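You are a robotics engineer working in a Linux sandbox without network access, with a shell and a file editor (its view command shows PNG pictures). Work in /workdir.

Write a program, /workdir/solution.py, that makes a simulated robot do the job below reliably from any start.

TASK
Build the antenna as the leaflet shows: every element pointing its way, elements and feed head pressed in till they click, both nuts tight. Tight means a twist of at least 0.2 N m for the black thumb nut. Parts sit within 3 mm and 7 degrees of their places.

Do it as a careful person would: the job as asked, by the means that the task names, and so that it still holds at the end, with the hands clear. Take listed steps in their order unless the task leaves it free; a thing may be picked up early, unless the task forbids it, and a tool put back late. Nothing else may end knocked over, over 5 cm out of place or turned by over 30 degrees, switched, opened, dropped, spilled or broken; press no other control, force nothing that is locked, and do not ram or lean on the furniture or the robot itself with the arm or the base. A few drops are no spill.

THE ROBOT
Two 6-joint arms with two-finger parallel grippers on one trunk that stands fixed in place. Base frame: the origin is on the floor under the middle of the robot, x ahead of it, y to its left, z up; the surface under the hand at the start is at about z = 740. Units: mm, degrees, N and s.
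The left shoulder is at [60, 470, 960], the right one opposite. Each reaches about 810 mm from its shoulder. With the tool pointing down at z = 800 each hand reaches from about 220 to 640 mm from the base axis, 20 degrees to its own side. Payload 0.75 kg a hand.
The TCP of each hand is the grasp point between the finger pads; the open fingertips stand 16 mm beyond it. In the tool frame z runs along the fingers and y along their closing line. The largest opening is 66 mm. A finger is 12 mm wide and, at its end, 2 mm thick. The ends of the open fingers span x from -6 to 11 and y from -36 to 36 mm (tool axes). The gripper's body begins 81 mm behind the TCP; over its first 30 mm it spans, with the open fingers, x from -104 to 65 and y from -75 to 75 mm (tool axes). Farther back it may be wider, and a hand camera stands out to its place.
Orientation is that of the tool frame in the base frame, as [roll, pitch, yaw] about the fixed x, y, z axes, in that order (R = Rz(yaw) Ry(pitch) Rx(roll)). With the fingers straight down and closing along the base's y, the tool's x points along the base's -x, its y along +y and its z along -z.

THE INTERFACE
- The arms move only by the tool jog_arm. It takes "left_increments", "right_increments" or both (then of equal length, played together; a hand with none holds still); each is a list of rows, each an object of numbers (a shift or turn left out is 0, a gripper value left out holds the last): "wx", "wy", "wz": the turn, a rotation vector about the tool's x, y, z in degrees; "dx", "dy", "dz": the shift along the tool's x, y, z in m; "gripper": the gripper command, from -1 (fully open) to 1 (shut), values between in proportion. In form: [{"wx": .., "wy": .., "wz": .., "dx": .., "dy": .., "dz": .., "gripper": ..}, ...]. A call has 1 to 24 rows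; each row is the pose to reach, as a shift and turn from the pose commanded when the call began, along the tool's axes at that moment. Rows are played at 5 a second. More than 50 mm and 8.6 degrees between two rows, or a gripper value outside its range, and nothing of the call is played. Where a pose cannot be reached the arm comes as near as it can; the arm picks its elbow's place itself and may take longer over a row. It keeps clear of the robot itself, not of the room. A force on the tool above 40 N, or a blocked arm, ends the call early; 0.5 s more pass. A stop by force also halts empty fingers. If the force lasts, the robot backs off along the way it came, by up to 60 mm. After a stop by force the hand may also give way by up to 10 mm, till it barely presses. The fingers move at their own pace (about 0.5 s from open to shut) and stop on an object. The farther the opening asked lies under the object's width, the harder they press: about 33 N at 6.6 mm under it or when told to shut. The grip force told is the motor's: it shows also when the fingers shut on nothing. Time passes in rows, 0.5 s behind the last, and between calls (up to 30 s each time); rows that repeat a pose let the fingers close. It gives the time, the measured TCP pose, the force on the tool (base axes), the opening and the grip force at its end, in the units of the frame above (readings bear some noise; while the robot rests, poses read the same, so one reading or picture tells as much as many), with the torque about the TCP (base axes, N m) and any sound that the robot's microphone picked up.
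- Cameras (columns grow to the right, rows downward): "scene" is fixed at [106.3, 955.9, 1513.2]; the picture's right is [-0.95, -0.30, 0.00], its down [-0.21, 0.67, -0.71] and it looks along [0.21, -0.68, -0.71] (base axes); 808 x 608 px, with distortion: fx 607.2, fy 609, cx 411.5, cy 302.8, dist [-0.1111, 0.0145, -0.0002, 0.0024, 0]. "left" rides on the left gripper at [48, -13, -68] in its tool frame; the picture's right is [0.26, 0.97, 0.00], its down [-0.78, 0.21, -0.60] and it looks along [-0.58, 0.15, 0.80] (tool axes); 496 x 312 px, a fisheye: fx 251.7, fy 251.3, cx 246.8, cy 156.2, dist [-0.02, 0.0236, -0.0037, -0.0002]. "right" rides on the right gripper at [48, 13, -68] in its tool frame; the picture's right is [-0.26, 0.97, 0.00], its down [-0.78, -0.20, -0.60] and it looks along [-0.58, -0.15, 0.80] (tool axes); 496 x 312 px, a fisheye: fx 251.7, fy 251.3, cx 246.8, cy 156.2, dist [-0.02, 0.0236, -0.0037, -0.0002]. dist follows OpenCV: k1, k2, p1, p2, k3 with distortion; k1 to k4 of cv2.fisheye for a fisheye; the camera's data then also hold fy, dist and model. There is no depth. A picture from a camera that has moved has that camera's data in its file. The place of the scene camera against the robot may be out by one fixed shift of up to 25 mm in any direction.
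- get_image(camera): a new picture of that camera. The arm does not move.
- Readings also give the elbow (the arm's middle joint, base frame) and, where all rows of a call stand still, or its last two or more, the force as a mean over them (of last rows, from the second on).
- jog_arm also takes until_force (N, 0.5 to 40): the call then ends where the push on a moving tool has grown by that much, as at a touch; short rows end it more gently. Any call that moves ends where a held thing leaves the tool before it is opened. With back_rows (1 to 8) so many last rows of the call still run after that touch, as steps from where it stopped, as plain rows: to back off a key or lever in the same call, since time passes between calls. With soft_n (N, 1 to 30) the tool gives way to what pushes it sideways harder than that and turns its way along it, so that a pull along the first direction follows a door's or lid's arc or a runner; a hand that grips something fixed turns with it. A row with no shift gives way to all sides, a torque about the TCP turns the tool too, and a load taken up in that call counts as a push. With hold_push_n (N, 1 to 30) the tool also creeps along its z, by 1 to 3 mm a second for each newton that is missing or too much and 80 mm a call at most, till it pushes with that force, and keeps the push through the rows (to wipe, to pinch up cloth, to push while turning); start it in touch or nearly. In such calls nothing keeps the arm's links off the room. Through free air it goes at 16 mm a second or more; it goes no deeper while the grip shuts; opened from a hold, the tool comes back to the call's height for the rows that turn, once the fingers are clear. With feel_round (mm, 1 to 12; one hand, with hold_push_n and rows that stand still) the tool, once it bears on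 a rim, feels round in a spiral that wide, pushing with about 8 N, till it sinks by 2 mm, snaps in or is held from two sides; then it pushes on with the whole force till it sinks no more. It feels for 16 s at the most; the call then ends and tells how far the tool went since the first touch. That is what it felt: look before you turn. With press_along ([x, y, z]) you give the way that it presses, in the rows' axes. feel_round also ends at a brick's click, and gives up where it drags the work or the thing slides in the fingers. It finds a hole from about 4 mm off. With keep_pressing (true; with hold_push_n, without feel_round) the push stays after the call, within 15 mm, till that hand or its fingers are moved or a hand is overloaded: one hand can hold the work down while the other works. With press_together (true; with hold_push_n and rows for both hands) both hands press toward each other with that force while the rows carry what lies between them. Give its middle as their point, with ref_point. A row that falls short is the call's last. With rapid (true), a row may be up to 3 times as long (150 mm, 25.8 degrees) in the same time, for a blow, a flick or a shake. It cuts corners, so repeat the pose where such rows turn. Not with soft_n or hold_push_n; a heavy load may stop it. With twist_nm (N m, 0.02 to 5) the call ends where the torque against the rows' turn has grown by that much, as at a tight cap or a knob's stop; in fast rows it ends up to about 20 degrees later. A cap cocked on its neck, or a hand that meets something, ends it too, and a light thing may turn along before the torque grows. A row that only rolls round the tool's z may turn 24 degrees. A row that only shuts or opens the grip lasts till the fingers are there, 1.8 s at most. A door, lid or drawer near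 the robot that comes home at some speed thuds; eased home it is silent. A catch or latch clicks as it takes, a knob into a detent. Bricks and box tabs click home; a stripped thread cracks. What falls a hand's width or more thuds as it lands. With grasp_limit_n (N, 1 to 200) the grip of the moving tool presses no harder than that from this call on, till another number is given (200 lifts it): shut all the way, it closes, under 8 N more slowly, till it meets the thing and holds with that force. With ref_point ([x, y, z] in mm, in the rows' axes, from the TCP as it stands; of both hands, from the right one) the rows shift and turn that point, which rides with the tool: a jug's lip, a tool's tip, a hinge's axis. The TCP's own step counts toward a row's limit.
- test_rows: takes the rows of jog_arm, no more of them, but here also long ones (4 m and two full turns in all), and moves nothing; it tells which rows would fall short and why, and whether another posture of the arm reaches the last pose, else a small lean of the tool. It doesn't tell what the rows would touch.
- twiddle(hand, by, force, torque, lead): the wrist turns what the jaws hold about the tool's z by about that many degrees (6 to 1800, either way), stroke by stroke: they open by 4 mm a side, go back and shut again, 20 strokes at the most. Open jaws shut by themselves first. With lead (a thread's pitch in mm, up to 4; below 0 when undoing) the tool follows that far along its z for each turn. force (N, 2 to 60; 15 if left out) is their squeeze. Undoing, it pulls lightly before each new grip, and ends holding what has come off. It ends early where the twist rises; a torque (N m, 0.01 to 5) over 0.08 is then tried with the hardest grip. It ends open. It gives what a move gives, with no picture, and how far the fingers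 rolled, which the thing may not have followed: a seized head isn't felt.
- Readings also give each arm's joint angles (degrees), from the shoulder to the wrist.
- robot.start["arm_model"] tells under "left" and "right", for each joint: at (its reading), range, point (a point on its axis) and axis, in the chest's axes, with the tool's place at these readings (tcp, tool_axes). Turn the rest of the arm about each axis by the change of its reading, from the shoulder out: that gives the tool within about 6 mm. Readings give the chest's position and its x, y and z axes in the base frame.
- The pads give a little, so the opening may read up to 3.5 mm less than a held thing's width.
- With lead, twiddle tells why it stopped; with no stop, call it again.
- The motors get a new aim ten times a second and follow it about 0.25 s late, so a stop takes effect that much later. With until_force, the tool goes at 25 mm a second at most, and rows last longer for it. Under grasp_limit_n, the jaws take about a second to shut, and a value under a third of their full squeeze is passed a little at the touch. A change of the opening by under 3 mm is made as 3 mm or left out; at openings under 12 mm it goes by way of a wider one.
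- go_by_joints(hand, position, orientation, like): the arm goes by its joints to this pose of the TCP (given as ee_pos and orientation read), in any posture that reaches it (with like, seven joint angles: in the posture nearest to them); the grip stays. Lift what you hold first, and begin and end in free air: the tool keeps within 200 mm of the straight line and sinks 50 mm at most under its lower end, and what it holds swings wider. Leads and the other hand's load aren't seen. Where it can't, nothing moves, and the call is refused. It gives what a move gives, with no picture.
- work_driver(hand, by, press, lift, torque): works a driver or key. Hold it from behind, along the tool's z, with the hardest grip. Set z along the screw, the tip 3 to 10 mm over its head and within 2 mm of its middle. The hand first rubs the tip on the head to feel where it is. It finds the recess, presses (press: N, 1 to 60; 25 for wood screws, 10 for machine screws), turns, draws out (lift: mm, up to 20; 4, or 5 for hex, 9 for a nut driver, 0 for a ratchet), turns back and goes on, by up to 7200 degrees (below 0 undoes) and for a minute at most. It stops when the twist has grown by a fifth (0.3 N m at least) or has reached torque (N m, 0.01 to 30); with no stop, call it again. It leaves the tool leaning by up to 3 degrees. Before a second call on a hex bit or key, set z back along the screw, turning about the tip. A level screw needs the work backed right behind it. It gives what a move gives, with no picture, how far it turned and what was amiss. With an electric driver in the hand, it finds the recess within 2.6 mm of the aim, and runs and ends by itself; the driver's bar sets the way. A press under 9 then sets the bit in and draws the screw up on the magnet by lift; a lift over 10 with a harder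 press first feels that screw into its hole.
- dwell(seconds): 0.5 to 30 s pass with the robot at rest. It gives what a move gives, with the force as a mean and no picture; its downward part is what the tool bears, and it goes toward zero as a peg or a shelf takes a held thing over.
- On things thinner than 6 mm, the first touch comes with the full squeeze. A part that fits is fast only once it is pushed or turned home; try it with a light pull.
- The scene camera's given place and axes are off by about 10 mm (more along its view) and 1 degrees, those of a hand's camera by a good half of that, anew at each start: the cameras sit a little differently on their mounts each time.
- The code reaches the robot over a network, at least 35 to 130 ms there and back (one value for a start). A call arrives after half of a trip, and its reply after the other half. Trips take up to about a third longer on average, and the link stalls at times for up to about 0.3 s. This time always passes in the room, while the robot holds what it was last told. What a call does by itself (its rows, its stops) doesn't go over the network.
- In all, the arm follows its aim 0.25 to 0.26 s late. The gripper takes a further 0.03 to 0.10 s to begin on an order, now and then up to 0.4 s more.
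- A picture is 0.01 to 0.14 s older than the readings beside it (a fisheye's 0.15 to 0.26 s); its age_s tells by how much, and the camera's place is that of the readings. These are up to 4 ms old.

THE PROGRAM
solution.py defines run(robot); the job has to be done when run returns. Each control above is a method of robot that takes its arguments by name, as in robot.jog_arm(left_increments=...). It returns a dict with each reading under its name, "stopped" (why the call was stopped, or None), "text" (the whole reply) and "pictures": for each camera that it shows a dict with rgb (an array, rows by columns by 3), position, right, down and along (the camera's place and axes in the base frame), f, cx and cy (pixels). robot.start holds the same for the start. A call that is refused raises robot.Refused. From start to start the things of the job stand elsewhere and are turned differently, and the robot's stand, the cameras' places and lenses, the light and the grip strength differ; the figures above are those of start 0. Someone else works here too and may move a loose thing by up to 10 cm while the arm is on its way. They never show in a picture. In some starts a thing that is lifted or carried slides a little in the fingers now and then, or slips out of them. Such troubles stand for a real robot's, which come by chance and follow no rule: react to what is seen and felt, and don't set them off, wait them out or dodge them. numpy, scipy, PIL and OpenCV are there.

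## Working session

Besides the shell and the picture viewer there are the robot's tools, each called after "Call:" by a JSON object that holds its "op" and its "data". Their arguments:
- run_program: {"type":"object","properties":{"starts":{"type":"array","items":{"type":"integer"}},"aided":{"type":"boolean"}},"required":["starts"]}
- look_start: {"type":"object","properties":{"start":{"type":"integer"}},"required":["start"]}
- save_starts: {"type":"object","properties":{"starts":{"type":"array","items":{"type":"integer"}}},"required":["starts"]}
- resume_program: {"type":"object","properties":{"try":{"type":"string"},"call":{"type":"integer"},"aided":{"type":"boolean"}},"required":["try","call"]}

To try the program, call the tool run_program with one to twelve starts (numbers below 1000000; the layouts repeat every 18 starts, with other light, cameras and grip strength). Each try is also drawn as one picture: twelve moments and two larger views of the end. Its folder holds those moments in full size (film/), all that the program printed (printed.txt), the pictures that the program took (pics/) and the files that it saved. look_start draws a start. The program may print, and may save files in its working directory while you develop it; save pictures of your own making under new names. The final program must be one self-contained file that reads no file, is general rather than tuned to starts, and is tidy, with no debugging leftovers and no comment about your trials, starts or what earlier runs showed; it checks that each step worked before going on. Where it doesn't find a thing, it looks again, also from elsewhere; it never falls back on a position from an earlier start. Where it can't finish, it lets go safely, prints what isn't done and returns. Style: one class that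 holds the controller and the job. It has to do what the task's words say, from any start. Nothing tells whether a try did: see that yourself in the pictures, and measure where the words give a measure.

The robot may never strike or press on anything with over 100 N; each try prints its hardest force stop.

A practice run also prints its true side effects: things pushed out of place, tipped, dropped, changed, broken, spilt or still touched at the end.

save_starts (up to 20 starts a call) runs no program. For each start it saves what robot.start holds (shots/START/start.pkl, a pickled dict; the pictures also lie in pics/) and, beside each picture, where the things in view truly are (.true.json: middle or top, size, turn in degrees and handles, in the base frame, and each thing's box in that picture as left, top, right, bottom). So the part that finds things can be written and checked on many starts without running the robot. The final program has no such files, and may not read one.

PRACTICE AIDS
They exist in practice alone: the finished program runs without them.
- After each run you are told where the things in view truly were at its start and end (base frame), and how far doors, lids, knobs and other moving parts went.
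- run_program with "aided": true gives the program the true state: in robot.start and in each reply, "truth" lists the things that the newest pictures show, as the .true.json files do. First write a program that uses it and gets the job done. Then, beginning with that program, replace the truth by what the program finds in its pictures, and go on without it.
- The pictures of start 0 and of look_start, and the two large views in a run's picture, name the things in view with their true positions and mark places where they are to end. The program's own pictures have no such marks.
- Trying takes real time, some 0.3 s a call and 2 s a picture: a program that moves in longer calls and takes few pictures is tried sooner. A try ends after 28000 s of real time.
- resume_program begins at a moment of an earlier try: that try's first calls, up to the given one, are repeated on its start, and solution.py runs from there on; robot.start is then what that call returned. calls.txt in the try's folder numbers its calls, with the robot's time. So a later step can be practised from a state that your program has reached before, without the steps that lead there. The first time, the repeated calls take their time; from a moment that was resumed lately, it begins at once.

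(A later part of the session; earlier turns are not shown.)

```bash
cd /workdir; cat src/c_models.py src/g_plan.py src/j_route.py
```

```text
# ---------------------------------------------------------------- the kit
# A boom's frame lies on its top face at the red end's stud, with y toward the red end.
# The frame of any other part lies in the middle of its body, with a peg pointing down and a rod along x.

TABLE, BOOM_TOP = 740., 810.
FLOOR = TABLE - BOOM_TOP
BENCH = ((-275, 260), (-730, 400))           # where things may lie, from the red end's stud
SOCKETS = (39., 96., 147., 193., 235., 275.)     # from the red end's stud
FAR_STUD, FEED_SOCKET, STUD_TOP, NUT_HEIGHT = 312., 349., 57., 17.
LENGTHS = (159, 134, 113, 96, 81, 69)
BOOM = box((-10, 10), (-364, 16), (-20, 0))
BANDS = np.array([(0, side * 9.5 - place, 0) for place in SOCKETS for side in (1, -1)])


def boom_marks(sockets):
    marks = []
    for place in sockets:
        marks += outline(square(4, .05) - [0, place, 0], 'black')
    for place, colour in zip(SOCKETS, COLOURS):
        for side, (offset, away) in itertools.product((1, -1), ((7, -1), (12, 1))):
            corners = np.array([(-10.05, 0, -18), (-10.05, 0, .05), (10.05, 0, .05), (10.05, 0, -18)])
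            corners[:, 1] = side * offset - place
            marks += [(a, b, (0, side * away, 0), colour) for a, b in zip(corners, corners[1:])]
    return marks


def lower_boom():
    studs = [(barrel(2.9, (0, STUD_TOP), 12) - [0, place, 0], 'metal') for place in (0, FAR_STUD)]
    return make_shape([(BOOM, 'metal')] + studs, boom_marks(SOCKETS))


def upper_boom():
    marks = boom_marks(SOCKETS + (FEED_SOCKET,))
    for place, height in itertools.product((0, FAR_STUD), (.05, -20.05)):
        marks += outline(ring(3.4, height, 8) - [0, place, 0], 'black')
    return make_shape([(BOOM, 'metal')], marks)


def base_plate():
    return make_shape([(box((-35, 35), (-312, -12), (FLOOR, FLOOR + 8)), 'black')], spacing=6)


def stand():
    solids = [(barrel(8, (16, 36), 12)[:, [0, 2, 1]] - [0, 0, 10], 'metal')]
    solids += [(box((-12, 12), (-12 - place, 12 - place), (FLOOR + 8, -20)), 'metal') for place in (68, 252)]
    solids += [(box((-10, 10), (-10 - place, 10 - place), (FLOOR, FLOOR + 5)), 'metal') for place in (2, 322)]
    return make_shape(solids)


def shoulders():
    return make_shape([(barrel(radius, heights) + [60, 470 * side, 0], 'black') for side in (1, -1)
                       for radius, heights in ((115, (TABLE, TABLE + 25)), (80, (TABLE + 25, 1030)))], spacing=12)


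def element(colour):
    end = LENGTHS[COLOURS.index(colour)] - 9
    return make_shape([(bevelled((9, 9, 8), 1.4), colour), (box((-3.9, 3.9), (-3.9, 3.9), (-20, -8)), 'metal'),
                       (barrel(4, (9, end - 12), 12)[:, ::-1], 'metal'), (barrel(4.7, (end - 12, end), 12)[:, ::-1], colour)])


def feed_head():
    return make_shape([(bevelled((11, 11, 11), 1.7), 'white'), (box((-3.9, 3.9), (-3.9, 3.9), (-25, -11)), 'metal')],
                      outline(ring(3.5, 11.05, 6), 'brass'))


def collar(radius, height, paint):
    holes = [outline(ring(3.4, end * (height / 2 + .05), 8), 'black') for end in (1, -1)]
    return make_shape([(barrel(radius, (-height / 2, height / 2), 24), paint)], holes[0] + holes[1])


def slab(width, length, height, along=0.):
    return box((-width / 2, width / 2), (along - length / 2, along + length / 2), (-height, 0))


def fixtures():
    """The other things on the bench: shape (with its frame on its top face), paint, height and number."""
    def holes(places):
        return [mark for x, y in places for mark in outline(square(4, .05) + [x, y, 0], 'black')]
    rack = make_shape([(slab(80, 150, 22), 'white')], holes(itertools.product((-20, 20), (-50, 0, 50))))
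    holder = make_shape([(slab(40, 40, 18), 'white')], holes([(0, 0)]))
    tray = make_shape([(slab(48, 120, 8), 'wood')])
    rest = make_shape([(slab(12, 188, 8), 'wood'), (slab(48, 12, 8, 100), 'wood'), (slab(48, 12, 8, -100), 'wood')])
    return dict(rack=(rack, 'white', 22, 2), holder=(holder, 'white', 18, 1), tray=(tray, 'wood', 8, 2),
                rest=(rest, 'wood', 8, 1))


def leaflet():
    """The leaning board, with its frame in the middle of its lower edge."""
    return make_shape([(apply(turn('y', 30), box((0, 3), (-210, 210), (0, 300))), 'white')], spacing=8)


# ---------------------------------------------------------------- the gripper, in the frame midway between its fingertips

FINGER = {0: ((-4.9, 0), (4.9, 0), (4.9, 1.9), (-4.9, 1.9)), 53: ((-24.2, 5.3), (19, 3), (15.5, 25), (-15.5, 25)),
          63: ((-30, 6.4), (23, 3), (23.5, 22), (20, 29), (-30, 24)), 80: ((-28, 8), (23, 5), (23, 29), (-28, 24))}


def finger_solid(side, width, depths):
    """A finger between some of its cross sections."""
    return np.array([(x, side * (width / 2 + y), -depth) for depth in depths for x, y in FINGER[depth]])


def finger_outline(width):
    """The edges of the open fingers that the hand's own camera sees against the bench."""
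    marks = []
    for side in (-1, 1):
        def corner(x, y, depth):
            return np.array([x, side * (width / 2 - .18 + y), -depth])
        marks += [(corner(-4.2, 0, 0), corner(4.2, 0, 0), (0, -side, .3), 'black'),
                  (corner(-5.26, .1, 1), corner(-19.42, 4.04, 40), (0, -side, 0), 'black'),
                  (corner(5.19, 2.53, 1.5), corner(9.65, 12.46, 24), (1, 0, .5), 'black')]
    return make_shape([], marks)


# ---------------------------------------------------------------- planning: room, grasps and routes from hand to hand

SHUT = 0.
STANDOFF = 40.
HOPELESS = 70.                              # the cost from which a way is not worth trying
GAPE = 9.                                   # by how much the fingers open beyond what they are to take


@functools.lru_cache(maxsize=None)
def hand_shape(side, width):
    """Fingers, rail, motor, camera and wrist; all but the fingers with some room to spare."""
    body = [box((-33, 25), (-78, 78), (-133, -84)), box((-111, -30), (-25, 25), (-163, -94)),
            box((33, 65), (-17 - 13 * side, 17 - 13 * side), (-111, -75)), box((-45, 45), (-36, 36), (-260, -125))]
    fingers = [finger_solid(k, width, (0, 53, 63, 80)) for k in (1, -1)]
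    return make_shape([(corners, 'black') for corners in fingers + body], spacing=6.)


def clearance(shape, pose, points, limit=16.):
    """How far a shape at a pose keeps from the points, up to a limit."""
    local = (points - pose[:3, 3]) @ pose[:3, :3]
    local = local[((local > shape.bounds[:, 0].min(0) - limit) & (local < shape.bounds[:, 1].max(0) + limit)).all(1)]
    for planes, (low, high) in zip(shape.planes, shape.bounds):
        near = local[((local > low - limit) & (local < high + limit)).all(1)]
        limit = min(limit, (near @ planes[:, :3].T + planes[:, 3]).max(1).min(initial=limit))
        limit = max(limit, -4.)
        if limit < 0:
            break
    return limit


def headroom(shape, poses):
    """How far a shape keeps above the bench top."""
    return (poses[..., 2, :3] @ shape.corners.T).min(-1) + poses[..., 2, 3] - TABLE


def crowding(room, least, enough):
    """The cost of having so little room."""
    return np.where(room < least, np.inf, 6 * np.clip((enough - room) / (enough - least), 0, 1) ** 2)


def body_room(side, poses, width):
    """How far a hand at these poses keeps from the zones round its base and shoulder that the robot will not enter."""
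    finger = np.array([(0, 2, 0), (-10, 9, -21), (8, 9, -21), (-15, 17, -42), (13, 17, -42), (-28, 26, -66), (22, 28, -66)])
    finger = finger + [0, width / 2, 0]
    points = np.vstack([finger, finger * [1, -1, 1], box((-30, 22), (-70, 70), (-90, -130)),
                        box((-108, -70, 62), (0,), (-90,)), (-108, 0, -160)])
    room, near = np.full(poses.shape[:-2], 99.), (poses[..., 0, 3] < 380) & (poses[..., 2, 3] < 1000)
    x, y, z = np.moveaxis(apply(poses[near], points), -1, 0)
    room[near] = np.minimum(np.maximum(x - 176, z - 835), np.maximum(np.hypot(x - 60, y - 470 * side) - 104, z - 916)).min(-1)
    return room


def strain(side, poses, width=OPEN):
    """The cost of having the fingertips at these poses, for the nearness of the joints' limits and of the robot itself."""
    return crowding(leeway(solve_joints(side, poses @ inv(TIP))), 2, 18) + crowding(body_room(side, poses, width), 4, 26)


def lean(poses):
    return angle_between(poses[..., :3, 2], (0, 0, -1))


def pinches(frames, width, pitches, depths, cost, firm=False, passing=False):
    """Grasps that close along the y of one of the frames. depths: how far the tips pass its origin, and what that costs.
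    A firm grasp will do to mount the part, a passing one to hold it between two others."""
    rows = [(pose @ turn('y', pitch) @ turn('z', flip) @ move(z=depth), width, cost + extra + min(abs(pitch), 60) / 30,
             firm and abs(pitch) <= 45, passing and pitch % 30 == 0 and not extra)
            for pose, pitch, flip, (depth, extra) in itertools.product(frames, pitches, (0, 180), depths.items())]
    return np.array(rows, [('pose', float, (4, 4)), ('width', float), ('cost', float), ('firm', bool), ('passing', bool)])


def make_grasps(kind, shape):
    all_round, slanted = range(-180, 180, 15), range(-45, 46, 15)
    if kind == 'element':
        sets = [pinches([DOWN], 18, all_round, {3: 0, 0: 1, -2: 3}, 0, firm=True)]
        for along, pitch in itertools.product((21, 31, 42, 54, 70, 90, 115, 140), slanted):
            if along < shape.corners[:, 0].max() - 4:
                corner, frames = 4.9 * abs(np.sin(np.radians(pitch))), move(along) @ turn('x', np.arange(0, 360, 15)) @ DOWN
                depths = {(past - corner) / np.cos(np.radians(pitch)): cost for past, cost in ((8, 0), (5, .3), (3.8, 1), (2.7, 2.5))}
                sets.append(pinches(frames, 8, [pitch], depths, 1 + abs(along - 42) / 20, passing=along <= 70))
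    elif kind == 'feed head':
        sides = turn('z', np.array([0, 90])) @ DOWN
        sets = [pinches(sides, 22, all_round, {4: 0, 0: 1, -3: 2}, 0, firm=True, passing=True),
                pinches(move(z=-20) @ sides, 8, all_round, {3: 0}, 2, passing=True)]
    elif kind == 'upper boom':
        sets = [pinches([move(0, -174 - off, -10) @ turn('y', roll) @ turn('z', 90) @ DOWN], 20, slanted, {6: 0, 3: 1},
                        abs(off) / 10, firm=roll == 0 and abs(off) <= 30, passing=abs(off) <= 30)
                for off in (0, -15, 15, -30, 30, -50, 50, -80, 80, -120, 120, -160, 160) for roll in (0, 90, 180, 270)]
    else:
        sides = turn('z', np.arange(0, 180, 15)) @ DOWN
        ends = [sides] + [turn('x', 180) @ sides] * (kind == 'spacer')
        width = 2 * shape.corners[:, 0].max()
        sets = [pinches(np.concatenate(ends), width, slanted, {4: 0, 1: 1, -2: 3}, 0, firm=True, passing=True),
                pinches(sides, width, (-120, -105, -90, -75, -60, 60, 75, 90, 105, 120, 150, 180, -150), {4: 0, 1: 1}, 1)]
        if kind == 'nut':       # held on the wrist's axis, it can be turned by the wrist alone
            sets[0]['pose'], sets[0]['cost'] = sets[0]['pose'] @ move(TIP[0, 3]), sets[0]['cost'] + lean(sets[0]['pose']) / 2
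    return np.concatenate(sets)


def attitudes(kind, shape):
    """The turns of a part that leave it the same, that leave it looking nearly the same, and in which it lies at rest."""
    quarters, spins, plain = np.arange(0, 360, 90), turn('z', np.arange(0, 360, 15)), np.eye(4)[None]
    if kind == 'element':
        rolls = turn('x', quarters)
        return plain, rolls, turn('y', np.degrees(4.3 / shape.corners[:, 0].max())) @ rolls[1:]
    if kind == 'upper boom':
        rolls = move(z=-10) @ turn('y', quarters) @ move(z=10)
        return plain, rolls, rolls
    if kind == 'feed head':
        faces = np.concatenate([turn('x', quarters), turn('y', quarters[1::2])])
        return turn('z', quarters), faces, faces[1:]
    return np.concatenate([spins] + [spins @ turn('x', 180)] * (kind == 'spacer')), plain, plain


def cheapest(costs, extra, patience=400):
    """The least sum of a cost and of extra(its index), which is worked out only where it matters; and that index."""
    best = np.inf, None
    for index in np.argsort(costs)[:patience]:
        if not costs[index] < best[0] - .3:
            break
        best = min(best, (costs[index] + extra(index), index), key=lambda pair: pair[0])
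    return best


def cheapest_chain(nodes, edges, check_node, check_edge, bound, patience=1500):
    """The cheapest way through layers of nodes with matrices of edges between them. The checks give further costs."""
    checked, best = set(), (bound, None)
    for _ in range(patience):
        totals, back = nodes[0], []
        for edge, node in zip(edges, nodes[1:]):
            sums = totals[:, None] + edge
            back.append(sums.argmin(0))
            totals = sums[back[-1], np.arange(len(node))] + node
        chain = [totals.argmin()]
        total = totals[chain[0]]
        if not total < best[0] - 1:
            break
        for pointers in back[::-1]:
            chain.insert(0, pointers[chain[0]])
        for item in [*enumerate(chain), *zip(itertools.count(), chain, chain[1:])]:
            if item not in checked and total < best[0]:
                checked.add(item)
                costs, check = (nodes, check_node) if len(item) == 2 else (edges, check_edge)
                extra = check(*item)
                costs[item[0]][item[1:]] += extra
                total += extra
        if total < best[0]:
            best = total, chain
    return best


def meeting_poses(left, right):
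    """Poses of a part at which two hands with these grasps might meet in front of the robot, and their costs."""
    x, y, z, yaw, pitch, roll = (axis.ravel() for axis in np.meshgrid(
        (350, 410), (0, 70), TABLE + np.array([150, 190]), (0, -30, 30), (0, 30), (0, -25, 25)))
    down = unit(left[:3, 2] + right[:3, 2])
    across = frame((left[:3, 3] + right[:3, 3]) / 2, down, np.cross(left[:3, 2], right[:3, 2]))
    poses = move(x, y, z) @ turn('z', yaw) @ turn('y', -pitch) @ turn('x', roll) @ turn('x', 180) @ inv(across)
    return poses, (x - 350) / 200 + (z - TABLE - 150) / 40 + (abs(yaw) + pitch + abs(roll)) / 100


def passing_costs(held, wanted):
    """A first estimate of the costs of passing a part from each of some grasps to each of others."""
    angle = angle_between(held[:, None, :3, 2], wanted[:, :3, 2])
    apart = norm(held[:, None, :3, 3] - wanted[:, :3, 3], axis=-1)
    crossed = abs(held[:, :3, 1] @ wanted[:, :3, 1].T) < .3
    return np.where((angle > 65) & (angle < 150) & ((apart > 14) | crossed), abs(angle - 100) / 30, np.inf)

    # ------------------------------------------------------------ choosing how to hold a part

    def nearby(self, arm, thing, places, *more):
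        """The points of the surroundings, and of more bodies (shape, pose), that a hand at work at some places can come near."""
        points = np.vstack([self.surroundings(arm, thing, hands=False)] + [apply(pose, shape.cloud) for shape, pose in more])
        places = places.reshape(-1, 4, 4)[:, :3, 3]
        reach = thing.shape.radius * 2 + 260
        return points[((points > places.min(0) - reach) & (points < places.max(0) + reach)).all(1)]

    @staticmethod
    def posture_costs(arm, grasps, poses):
        """What speaks against having the open hand at these poses, the things around aside."""
        costs = lean(poses) / 20
        for width in np.unique(grasps['width']):
            some, opening = grasps['width'] == width, round(width + GAPE)
            costs[some] += crowding(headroom(hand_shape(arm.side, opening), poses[some]), .5, 3)
            for shifted, weight in ((poses[some], 1), (poses[some] @ move(z=-STANDOFF), .3), (move(z=STANDOFF) @ poses[some], .3)):
                costs[some] += weight * strain(arm.side, shifted, opening)
        return costs

    @staticmethod
    def access(arm, thing, grasp, pose, points):
        """The cost of the tightness of the open hand's way to a grasp of a part at a pose."""
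        if clearance(hand_shape(arm.side, round(grasp['width'] + 5)), grasp['pose'], thing.shape.cloud, 2) < .8:
            return np.inf
        hand, room = hand_shape(arm.side, round(grasp['width'] + GAPE)), 7.
        for back in (0, 10, 24, STANDOFF):
            room = clearance(hand, pose @ grasp['pose'] @ move(z=-back), points, room) if room > 1 else room
        return float(crowding(room, 1, 7))

    def taking(self, arm, thing, grasps, *more):
        """The costs of picking a part up by each grasp, and a closer check of one."""
        points = self.nearby(arm, thing, thing.pose, *more)
        return (grasps['cost'] + self.posture_costs(arm, grasps, thing.pose @ grasps['pose']),
                functools.lru_cache(None)(lambda index: self.access(arm, thing, grasps[index], thing.pose, points)))

    def setting(self, arm, thing, grasps, goals, usable):
        """The costs of setting a part at one of the goals by each grasp, and a closer check of one: added cost and goal."""
        points, costs = self.nearby(arm, thing, goals), np.full((len(grasps), len(goals)), np.inf)
        costs[usable] = self.posture_costs(arm, grasps[usable], goals @ grasps['pose'][usable, None])

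        @functools.lru_cache(None)
        def check(index):
            cost, goal = cheapest(costs[index], lambda k: self.access(arm, thing, grasps[index], goals[k], points), 30)
            return cost - costs[index].min(), goal
        return costs.min(1), check

    def meeting(self, giver, thing, held, wanted, points):
        """The cost of passing a part from one grasp to another, and the part's best pose for that."""
        holds = [(giver, held), (self.other(giver), wanted)]
        hands = [hand_shape(arm.side, round(grasp['width'] + GAPE)) for arm, grasp in holds]
        giving = apply(held['pose'], hands[0].cloud)
        room = min(clearance(hands[1], wanted['pose'] @ move(z=-back), giving, 10) for back in (0, 20))
        cost = crowding(room, 3, 10) + self.access(holds[1][0], thing, wanted, np.eye(4), giving[:0])
        if cost == np.inf:
            return cost, None
        poses, costs = meeting_poses(*[grasp['pose'] for _, grasp in holds[::giver.side]])
        for arm, grasp in holds:
            costs += strain(arm.side, poses @ grasp['pose']) + strain(arm.side, poses @ grasp['pose'] @ move(z=-STANDOFF)) / 2

        def trouble(index):
            bodies = [(thing.shape, poses[index])] + [(hand, poses[index] @ grasp['pose']) for hand, (_, grasp) in zip(hands, holds)]
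            return crowding(min(min(clearance(*body, points, 22), headroom(*body)) for body in bodies), 18, 22)
        extra, index = cheapest(costs, trouble, 40)
        return cost + extra, None if index is None else poses[index]

    def route(self, thing, goals, mounting=True):
        """The cheapest way of a part to one of the goals: its cost, its holds (arm, grasp) in turn, and that goal."""
        holder, best = self.holder(thing), Record(cost=HOPELESS, holds=None)
        grasps = np.append(thing.grasps, holder.grasp) if holder else thing.grasps
        last = np.arange(len(grasps)) == len(grasps) - 1
        takes = {arm.name: (np.where(last & (arm is holder), 0, np.inf), lambda index: 0.) if holder
                 else self.taking(arm, thing, grasps) for arm in self.arms}
        usable = grasps['firm'] if mounting else np.isfinite(np.minimum(takes['left'][0], takes['right'][0]))
        sets = {arm.name: self.setting(arm, thing, grasps, goals, usable) for arm in self.arms}
        points = self.surroundings(self.arms[0], thing, hands=False)
        points = points[points[:, 2] > TABLE + 30]
        for hops, first in itertools.product(range(3 if mounting else 1), self.arms):
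            arms = [first, self.other(first), first][:hops + 1]
            costs = [takes[first.name][0]] + [np.where(last & bool(holder), np.inf, grasps['cost'] + 7)] * hops
            costs[-1] = costs[-1] + sets[arms[-1].name][0]
            costs[1:-1] = [np.where(grasps['passing'], cost, np.inf) for cost in costs[1:-1]]
            layers = [np.argsort(cost)[:min(500, np.isfinite(cost).sum())] for cost in costs]
            if not min(map(len, layers)):
                continue
            edges = [passing_costs(grasps['pose'][a], grasps['pose'][b]) for a, b in zip(layers, layers[1:])]

            def check_node(layer, node):
                index = layers[layer][node]
                return ((takes[first.name][1](index) if layer == 0 else 0)
                        + (sets[arms[-1].name][1](index)[0] if layer == hops else 0))

            def check_edge(layer, a, b):
                return self.meeting(arms[layer], thing, grasps[layers[layer][a]], grasps[layers[layer + 1][b]], points)[0]

            cost, chain = cheapest_chain([cost[layer] for cost, layer in zip(costs, layers)], edges, check_node, check_edge, best.cost)
            if chain:
                best = Record(cost=cost, holds=[(arm, grasps[layer[node]].copy()) for arm, layer, node in zip(arms, layers, chain)],
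                              goal=goals[sets[arms[-1].name][1](layers[-1][chain[-1]])[1]])
        return best
```

```bash
cd /workdir; cat src/i_look.py; cat dev/t5.py dev/t4.py dev/nt.sh
```

```text
    # ------------------------------------------------------------ looking

    def screens(self, *apart):
        """The known things, as what may hide others."""
        return [(thing.shape, thing.pose, .5) for thing in self.things if thing.pose is not None and thing not in apart]

    def pose_view(self, view):
        """Gives a view its camera's place and its finger mask, by the present calibration."""
        arm = self.arms[view.side < 0]
        view.pose = grip_pose(arm.side, view.readings, arm.errors) @ to_pose(arm.errors[9:]) @ arm.mount
        if arm.gain is not None:
            if view.opening not in arm.masks:
                arm.masks[view.opening] = finger_mask(view, arm.mount, view.opening)
            view.gain, view.mask = arm.gain, arm.masks[view.opening]
        return view

    def look(self, arm):
        self.read(self.robot.dwell(seconds=.5))
        view = make_view(self.robot.get_image(camera=arm.name)['pictures'][arm.name])
        view.side, view.readings, view.opening = arm.side, arm.readings, round(arm.opening)
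        return self.pose_view(view)

    def vantage(self, arm, target, reach, like, *apart):
        """A pose of the hand, turned much as like is, from which its camera sees a point at that reach; and its cost."""
        yaw, pitch, roll, stretch = (axis.ravel() for axis in np.meshgrid(
            (0, -20, 20, -45, 45, -90, 90, -135, 135, 180), (0, -15, 15, -30, 30), (0, -15, 15, -30, 30), (1, 1.25, 1.6)))
        aims = apply(arm.mount, np.outer(reach * stretch, unit(np.array([0, -.3, 1]))))
        poses = move(*target) @ turn('y', pitch) @ turn('x', roll) @ turn('z', yaw) @ placed(like, 0) @ move(*-aims.T)
        costs = abs(yaw) / 40 + np.hypot(pitch, roll) / 15 + 8 * (stretch - 1) + strain(arm.side, poses)
        points = self.surroundings(arm, hands=False)
        screens = [(shape, inv(pose)) for shape, pose, _ in self.screens(arm.load, *apart)]

        def trouble(index):
            eye = apply(poses[index], arm.mount[:3, 3])
            hidden = any(entry(shape, apply(local, eye), apply(local, [target]))[0] < .93 for shape, local in screens)
            return crowding(self.room(arm, poses[index], points), 14, 16) + 3 * hidden
        cost, index = cheapest(costs, trouble, 150)
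        return cost, None if index is None else poses[index]

    def look_at(self, arms, target, reach, like, *apart):
        """A view of a point by whichever of the arms has the best one, in a list that is empty if none has any."""
        options = [(*self.vantage(arm, target, reach, like, *apart), arm) for arm in arms]
        _, pose, arm = min(options, key=lambda option: option[0] + 3 * (option[2].load is not None) + option[2].parked)
        if pose is None:
            return []
        self.park(self.other(arm))
        self.travel(arm, pose, None if arm.load else OPEN)
        return [self.look(arm)]

    def sight_boom(self, view):
        """Finds the lower boom in a view and takes that into the calibration."""
        arm, boom = self.arms[view.side < 0], self.boom
        reach = 40 if not arm.sightings else 24 if len(arm.sightings) < 4 else 12
        swing = slide(self.pose_view(view), boom.shape, boom.pose, reach)[1]
        result = fit([view], boom.shape, view.pose @ swing @ inv(view.pose) @ boom.pose, [10, 10, 10, 3, 3, 3],
                     reaches=(7, 5, 3, 2, 1.5))
        if result.score > .45 and result.count > 110:
            root = np.linalg.cholesky(result.knowledge + 1e-6 * np.eye(6)).T
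            arm.sightings.append((view.readings, inv(view.pose) @ result.pose, root))
            boom.pose = calibrate(self.arms, boom.pose)

    def seat_camera(self, arm, views):
        """Finds how a camera sits on its hand, from what stays the same in its views: the open fingers."""
        still = Record(**vars(views[0]))
        still.image, still.gain = (np.median([getattr(view, name) for view in views], 0).astype(np.float32)
                                   for name in ('image', 'gain'))
        still.pose = arm.mount
        mount, score = find_mount(still, arm.opening)
        if score > .6:
            arm.mount, arm.gain, arm.masks = mount, still.gain, {}
        return score > .6

    def find_lower_boom(self):
        """Looks along the bench from above until the colour bands of the lower boom show."""
        left, views = self.arms[0], []
        for x, y, yaw in ((380, 200, 0), (380, 330, 0), (360, 80, 0), (420, 460, 0), (480, 260, 20), (300, 260, -20)):
            self.travel(left, move(x, y, TABLE + 250) @ turn('z', yaw) @ DOWN, OPEN)
            views.append(self.look(left))
            pose, bands = max((band_pose([view], BOOM_TOP, lambda poses: (poses[:, 1, 1] > .95) & (poses[:, 0, 3] > 370))
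                               for view in views), key=lambda found: found[1])
            if len(views) > 1 and bands > 6:
                self.boom.pose = pose
                return views
        raise RuntimeError('the lower boom is not to be seen')

    def calibrate_arms(self):
        """Shows the lower boom to each hand's camera from several sides, and learns how arms and cameras are off."""
        self.park(self.arms[1])
        views = self.find_lower_boom()
        slants = ((0, 0, 0, 250), (0, 15, 25, 200), (70, 0, -15, 210), (165, 25, 0, 240), (-65, -10, 0, 210), (-15, -30, 0, 200),
                  (0, -10, -30, 200))
        for arm, places in zip(self.arms, ((150, 230, 200, 150, 70, 110, 60), (250, 270, 240, 260, 290, 230, 280))):
            for attempt in range(3):
                for place, (yaw, pitch, roll, reach) in zip(places, slants):
                    like = turn('y', pitch) @ turn('x', roll * arm.side * -1) @ turn('z', yaw * arm.side + 20 * attempt) @ DOWN
                    views += self.look_at([arm], apply(self.boom.pose, (0, -place, 0)), reach + 25, like)
                own = [view for view in views if view.side == arm.side]
                arm.sightings = []
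                if self.seat_camera(arm, own):
                    for view in own:
                        self.sight_boom(view)
                if len(arm.sightings) >= 5:
                    break
            else:
                raise RuntimeError(f'the {arm.name} camera does not make out the lower boom')
        return views

    def stations(self, yaw=0.):
        """Views that cover the bench, one after the other."""
        for row, y in enumerate(np.linspace(BENCH[1][1] - 90, BENCH[1][0] + 90, 7)):
            for x in (-150, 90)[::1 if row % 2 else -1]:
                target = apply(self.boom.pose, (x, y, FLOOR))
                yield from self.look_at(self.arms, target, 320, turn('z', yaw) @ DOWN)

    def find_fixtures(self, views):
        """Finds the leaflet, the racks, the trays and the like, to keep clear of them."""
        self.add('stand', stand(), 'white', self.boom.pose)
        self.add('base plate', base_plate(), 'black', self.boom.pose)
        screens, area = self.screens(), BENCH + self.boom.pose[:2, 3:]
        board = leaflet()
        plan = plan_view(views, [(area[0, 1] - 160, area[0, 1] + 40), area[1]], TABLE, screens)
        guess = outline_poses(plan, board, np.arange(-15, 15, .5), 1)[0]
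        near = nearest_views(views, apply(guess, (20, 0, 30)), [], 6)
        self.add('leaflet', board, 'many', fit(near, board, guess, [8, 8, .1, .1, 10, 2], screens, (8, 5, 3, 2)).pose)
        self.detect(views, [True])
        screens = self.screens()
        plans = {height: plan_view(views, area, TABLE + height, screens) for height in (8, 20)}
        for kind, (shape, paint, height, count) in fixtures().items():
            guesses = outline_poses(plans[8 if height < 10 else 20], shape, np.arange(-45, 45, 2.), count + 3)
            results = [fit(nearest_views(views, guess[:3, 3], screens, 5), shape, placed(guess, (*guess[:2, 3], TABLE + height)),
                           [4, 4, 1, .3, .3, 3], screens) for guess in guesses]
            for result in sorted(results, key=merit)[-count:]:
                if result.score > .3:
                    self.add(kind, shape, paint, result.pose)

    def vacant(self, points, others=None):
        """Which points lie over the bench, before the leaflet and outside some things (all known ones unless told)."""
        flat = points.reshape(-1, 3)
        local = apply(inv(self.boom.pose), flat)[:, :2]
        free = ((local > np.array(BENCH)[:, 0]) & (local < np.array(BENCH)[:, 1])).all(1)
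        for thing in self.things:
            if thing.kind == 'leaflet':
                local = apply(inv(thing.pose), flat)
                free &= (local[:, 0] < 0) | (abs(local[:, 1]) > 220)
            elif thing.pose is not None and free.any() and (others is None or thing in others):
                free[free] = distance(thing.shape, apply(inv(thing.pose), flat[free])) > 3
        return free.reshape(points.shape[:-1])

    def candidates(self, views, thing):
        """Fits of a part at all the places in the views where it might be."""
        def masks(*paints):
            return [(other.shape, other.pose, 1.5) for other in self.things
                    if other.pose is not None and (other.paint in paints or other.kind == 'element')]
        screens = self.screens()
        if thing.kind == 'upper boom':
            pose = band_pose(views, TABLE + 25, lambda poses: self.vacant(apply(poses, thing.shape.middle + [0, 0, 8])),
                             masks('many'))[0]
            near = nearest_views(views, apply(pose, thing.shape.middle), [], 6)
            return [best_fit(near, thing.shape, pose @ thing.alike, [6, 6, 6, 3, 8, 3], screens, 6)]
        points = meeting_points(views, thing.paint, masks('many', thing.paint), self.vacant)
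        if thing.paint == 'white':
            points += meeting_points(views, 'bright white', masks('many'), self.vacant)
            points += [apply(other.pose, (0, 0, 11)) for other in self.things if other.kind == 'holder']
        return [find_part(views, thing, point, screens) for index, point in enumerate(points)
                if all(norm(point - earlier) > 4 for earlier in points[:index])]

    def missing(self):
        return [thing for thing in self.things if thing.pose is None]

    def detect(self, views, sizes=(True, False)):
        """Looks in the views for the parts whose places are not known. The large one and the best fits are dealt out first."""
        for large in sizes:
            sorts = {(thing.kind, thing.paint): thing for thing in self.missing() if (thing.kind == 'upper boom') == large}
            finds = [(result, sort) for sort, thing in sorts.items() for result in self.candidates(views, thing)]
            for result, sort in sorted(finds, key=lambda find: -find[0].score * find[0].count / (find[0].count + 10)):
                thing = next((thing for thing in self.missing() if (thing.kind, thing.paint) == sort), None)
                if thing and result.score > .42 and result.count > 20 and self.vacant(result.pose[:3, 3]):
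                    near = nearest_views(views, apply(result.pose, thing.shape.middle), [], 5)
                    screens = screens_before(near, apply(result.pose, thing.shape.cloud), self.screens())
                    thing.pose = self.resting_fit(near, thing, result.pose, screens).pose

    def bedded(self, thing, pose):
        """A part's pose, set down onto what the part lies on if that is near."""
        points = apply(pose, thing.shape.cloud)
        drop = points[:, 2].min() - TABLE
        if thing.kind == 'upper boom' and drop > 4:     # its rest hardly shows under it
            drop -= 8
        for other in self.things:
            if other.kind in ('tray', 'rest', 'rack', 'holder', 'base plate'):
                top = headroom(other.shape, other.pose) + TABLE + np.ptp(other.shape.corners[:, 2])
                over = distance(other.shape, apply(inv(other.pose), points * [1, 1, 0] + [0, 0, top - 2])) < -1
                drop = (points[over, 2] - top).min(initial=drop)
        return move(z=-drop) @ pose if abs(drop) < 6 else pose

    def resting_fit(self, views, thing, rough, screens):
        """Refines a pose of a part that lies on something: flat on a face, unless the views clearly say otherwise."""
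        size, middle = np.ptp(thing.shape.corners, axis=0), apply(rough, thing.shape.middle)
        along = rough[:3, size.argmax()] * (size.max() > 50)
        faces = np.vstack([rough[:3, :3].T, -rough[:3, :3].T])
        swing = np.cross(faces[faces[:, 2].argmax()], unit([0, 0, 1] - along * along[2]))
        flat = placed(to_pose(np.r_[0, 0, 0, unit(swing) * np.degrees(np.arcsin(norm(swing)))]), middle) @ move(*-middle) @ rough
        about = frame(middle, (0, 0, 1), along + [1e-3, 0, 0])
        flat, free = (fit(views, thing.shape, self.bedded(thing, pose), [4, 4, 1, *tilts, 6], screens, (4, 2, 1.5), pose, about)
                      for pose, tilts in ((flat, (.3, 3 if along.any() else .3)), (rough, (4, 4))))
        return free if merit(free) > merit(flat) + 2 + .05 * flat.count else flat

    def survey(self):
        views, more = self.calibrate_arms(), list(self.stations())
        for view in more:
            self.sight_boom(view)
        views = [self.pose_view(view) for view in views + more]
        self.read(self.reply)
        self.find_fixtures(views)
        self.detect(views)
        for yaw in (70, -70):
            if self.missing():
                views += self.stations(yaw)
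                self.detect(views)

    @staticmethod
    def lose(thing):
        if thing.pose is not None:
            thing.last_seen, thing.pose = apply(thing.pose, thing.shape.middle), None

    def search(self, thing, views=()):
        """Looks for a part: in the views at hand, round the place where it was, and then all over the bench."""
        def more_views():
            for yaw, pitch, roll in ((0, 0, 0), (20, -20, 20), (-60, 10, -20)) if thing.last_seen is not None else ():
                like = turn('y', pitch) @ turn('x', roll) @ turn('z', yaw) @ DOWN
                yield self.look_at(self.arms, np.r_[thing.last_seen[:2], TABLE], 300, like)
            for yaw in (0, 70, -70):
                yield list(self.stations(yaw))
                for other in self.things:
                    if other.loose and other.paint == thing.paint and not self.holder(other):
                        self.lose(other)
        views = list(views)
        for fresh in more_views():
            views += fresh
            if len(views) > 1:
                self.detect(views)
            if thing.pose is not None:
                return
        raise RuntimeError(f'the {thing.paint} {thing.kind} is not to be found')

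    def confirm(self, thing, views):
        """Refines the pose of a part on the bench. Tells whether it lies as was thought; if not, it is sought."""
        before = thing.pose
        screens = screens_before(views, apply(before, thing.shape.cloud), self.screens(thing))
        rough = best_fit(views, thing.shape, before @ thing.alike, [3, 3, 3, 5, 5, 5], screens, 6).pose
        result = self.resting_fit(views, thing, rough, screens)
        latest = fit(views[-1:], thing.shape, result.pose, [.5] * 6, screens, (1.5,))
        if result.score < .38 or (latest.count > 15 and latest.score < .25):
            self.lose(thing)
            self.search(thing, views[-1:])
            return False
        thing.pose = result.pose
        far, turned = gap(before, thing.pose)
        return far < 5 and turned < 12

    def fit_load(self, arm, view):
        """The best fit, in a view by either camera, of the part in a hand. It may have slid or swung between the pads."""
        thing, own = arm.load, view.side == arm.side
        screens = self.screens(thing) + [(hand_shape(arm.side, round(arm.opening)), arm.pose, .5)] * (not own)
        shape, spread = thing.shape, [2, .5, 1.2, 1, 3, 1] if own else [2, 1.2, 1.2, 5, 4, .25]
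        if own and thing.kind == 'element':     # seen from within its plane, the bare rod misleads as to its slope
            shape, spread[4] = Record(**{**vars(shape), 'edges': shape.edges[shape.edges[:, 19] != 2]}), .7

        def best_of(poses):
            near = screens_before([view], apply(poses, shape.cloud[::9]).reshape(-1, 3), screens)
            return max((fit([view], shape, guess, spread, near, (8, 5, 3, 2, 1.5), about=arm.pose)
                        for pose in poses for guess in pose @ thing.alike[:1 if own else None]), key=merit)
        kept = best_of(thing.pose[None])
        if kept.score > .5:
            return kept
        slipped = best_of(slipped_poses(view, thing, arm.pose @ move(z=-4), screens))
        return slipped if merit(slipped) > merit(kept) + 2 + .05 * kept.count else kept

    def measure_load(self, arm, view):
        """Finds how a part sits in a hand. Tells whether it sits as was thought."""
        thing, before, result = arm.load, arm.load.pose, self.fit_load(arm, view)
        if result.score < .35:
            self.examine(arm)
            return False
        thing.pose, arm.grasp['pose'] = result.pose, inv(result.pose) @ arm.pose
        far, turned = gap(before, result.pose)
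        return far < 6 and turned < 12

    def examine(self, arm):
        """Shows a held part from its side to the other hand's camera. If that does not help, it is laid down to be sought."""
        thing, other = arm.load, self.other(arm)
        self.park(other)
        pose = move(360, 50 * arm.side, TABLE + 215) @ turn('x', -30 * arm.side) @ DOWN
        self.travel(arm, pose)
        self.check_load(arm)
        aim = apply(other.mount, (0, -50, 170))
        self.travel(other, placed(turn('x', 50 * arm.side) @ DOWN, pose[:3, 3]) @ move(*-aim), OPEN)
        result = self.fit_load(arm, self.look(other))
        self.park(other)
        if result.score > .35:
            thing.pose, arm.grasp['pose'] = result.pose, inv(result.pose) @ arm.pose
        else:
            self.relocate(thing, lambda: 0.)
            self.lose(thing)
            raise RuntimeError(f'the {thing.paint} {thing.kind} did not show in the {arm.name} hand')

    def site(self, view, step):
        """Where a step's place on the antenna appears to lie in a view."""
        base, goal = step.base, step.base.pose @ step.place
        result = fit([view], base.shape, base.pose, [2, 2, 1, .5, .5, .6], self.screens(base), (6, 4, 2, 1.5), about=goal)
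        return result.pose @ step.place if result.score > .35 else goal
from devrun import *
def nut(c):
    r=c.robot.get_image(camera='scene'); return [(x['centre'],x['yaw'],x['tilt']) for x in r.get('truth',[]) if 'nut' in x['name']]
def screw(s,arm,step,twist):
    thing=arm.load; height=s.over_stud(step,thing)
    site=s.aim(arm,step,twist,height)
    s.press(arm,6,feel_round=2); say(nut(s)); s.look(arm)
    for k in range(8):
        r=s.read(s.robot.twiddle(hand=arm.name,by=720,force=20,torque=.3,lead=1.))
        say('h %.1f'%s.height_over(site,thing),r['t'],arm.opening,nut(s),r[arm.name+'_moment'],r[arm.name+'_contact_force'],arm.joints.round(1)); s.look(arm)
        if 'twist' in r['text'] or 'tight' in r['text']: break
    arm.load=None; arm.lead=np.zeros(6); s.line(arm,arm.pose@move(z=-STANDOFF))
Dev.screw_on=screw
def run(robot):
    c,resumed=begin(robot)
    try:
        c.steps=c.leaflet_steps()
        for t in c.things:
            if t.loose and t.pose is not None: t.pose=c.bedded(t,t.pose)
        for i,step in enumerate(c.steps[6:11]):
            c.attempt(c.mount,step,tries=3); c.save(f'step {i} {step.paint} {step.kind}')
        for a in c.arms: c.park(a)
    except Exception: say(traceback.format_exc())
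from devrun import *
STOP=int(open('/workdir/dev/stop.txt').read())
def run(robot):
    c,resumed=begin(robot)
    try:
        if not resumed:
            c.survey(); say(P6(c.boom.pose),[len(a.sightings) for a in c.arms],len(c.things),'missing',[nm(t) for t in c.missing()]); c.save('survey')
        if not hasattr(c,'steps'): c.steps=c.leaflet_steps()
        for i,step in enumerate(c.steps[:STOP]):
            if not step.done:
                c.attempt(c.mount,step,tries=3); c.save(f'step {i} {step.paint} {step.kind}')
        for a in c.arms: c.park(a)
    except Exception: say(traceback.format_exc())
#!/bin/bash
# nt.sh RUN [all]: compact notes
if [ -n "$2" ]; then cat /workdir/runs/$1*/notes.txt | cut -c1-200; else cat /workdir/runs/$1*/notes.txt | grep -v "trace\|route \|confirm True\| site \| grip " | cut -c1-170; fi
```

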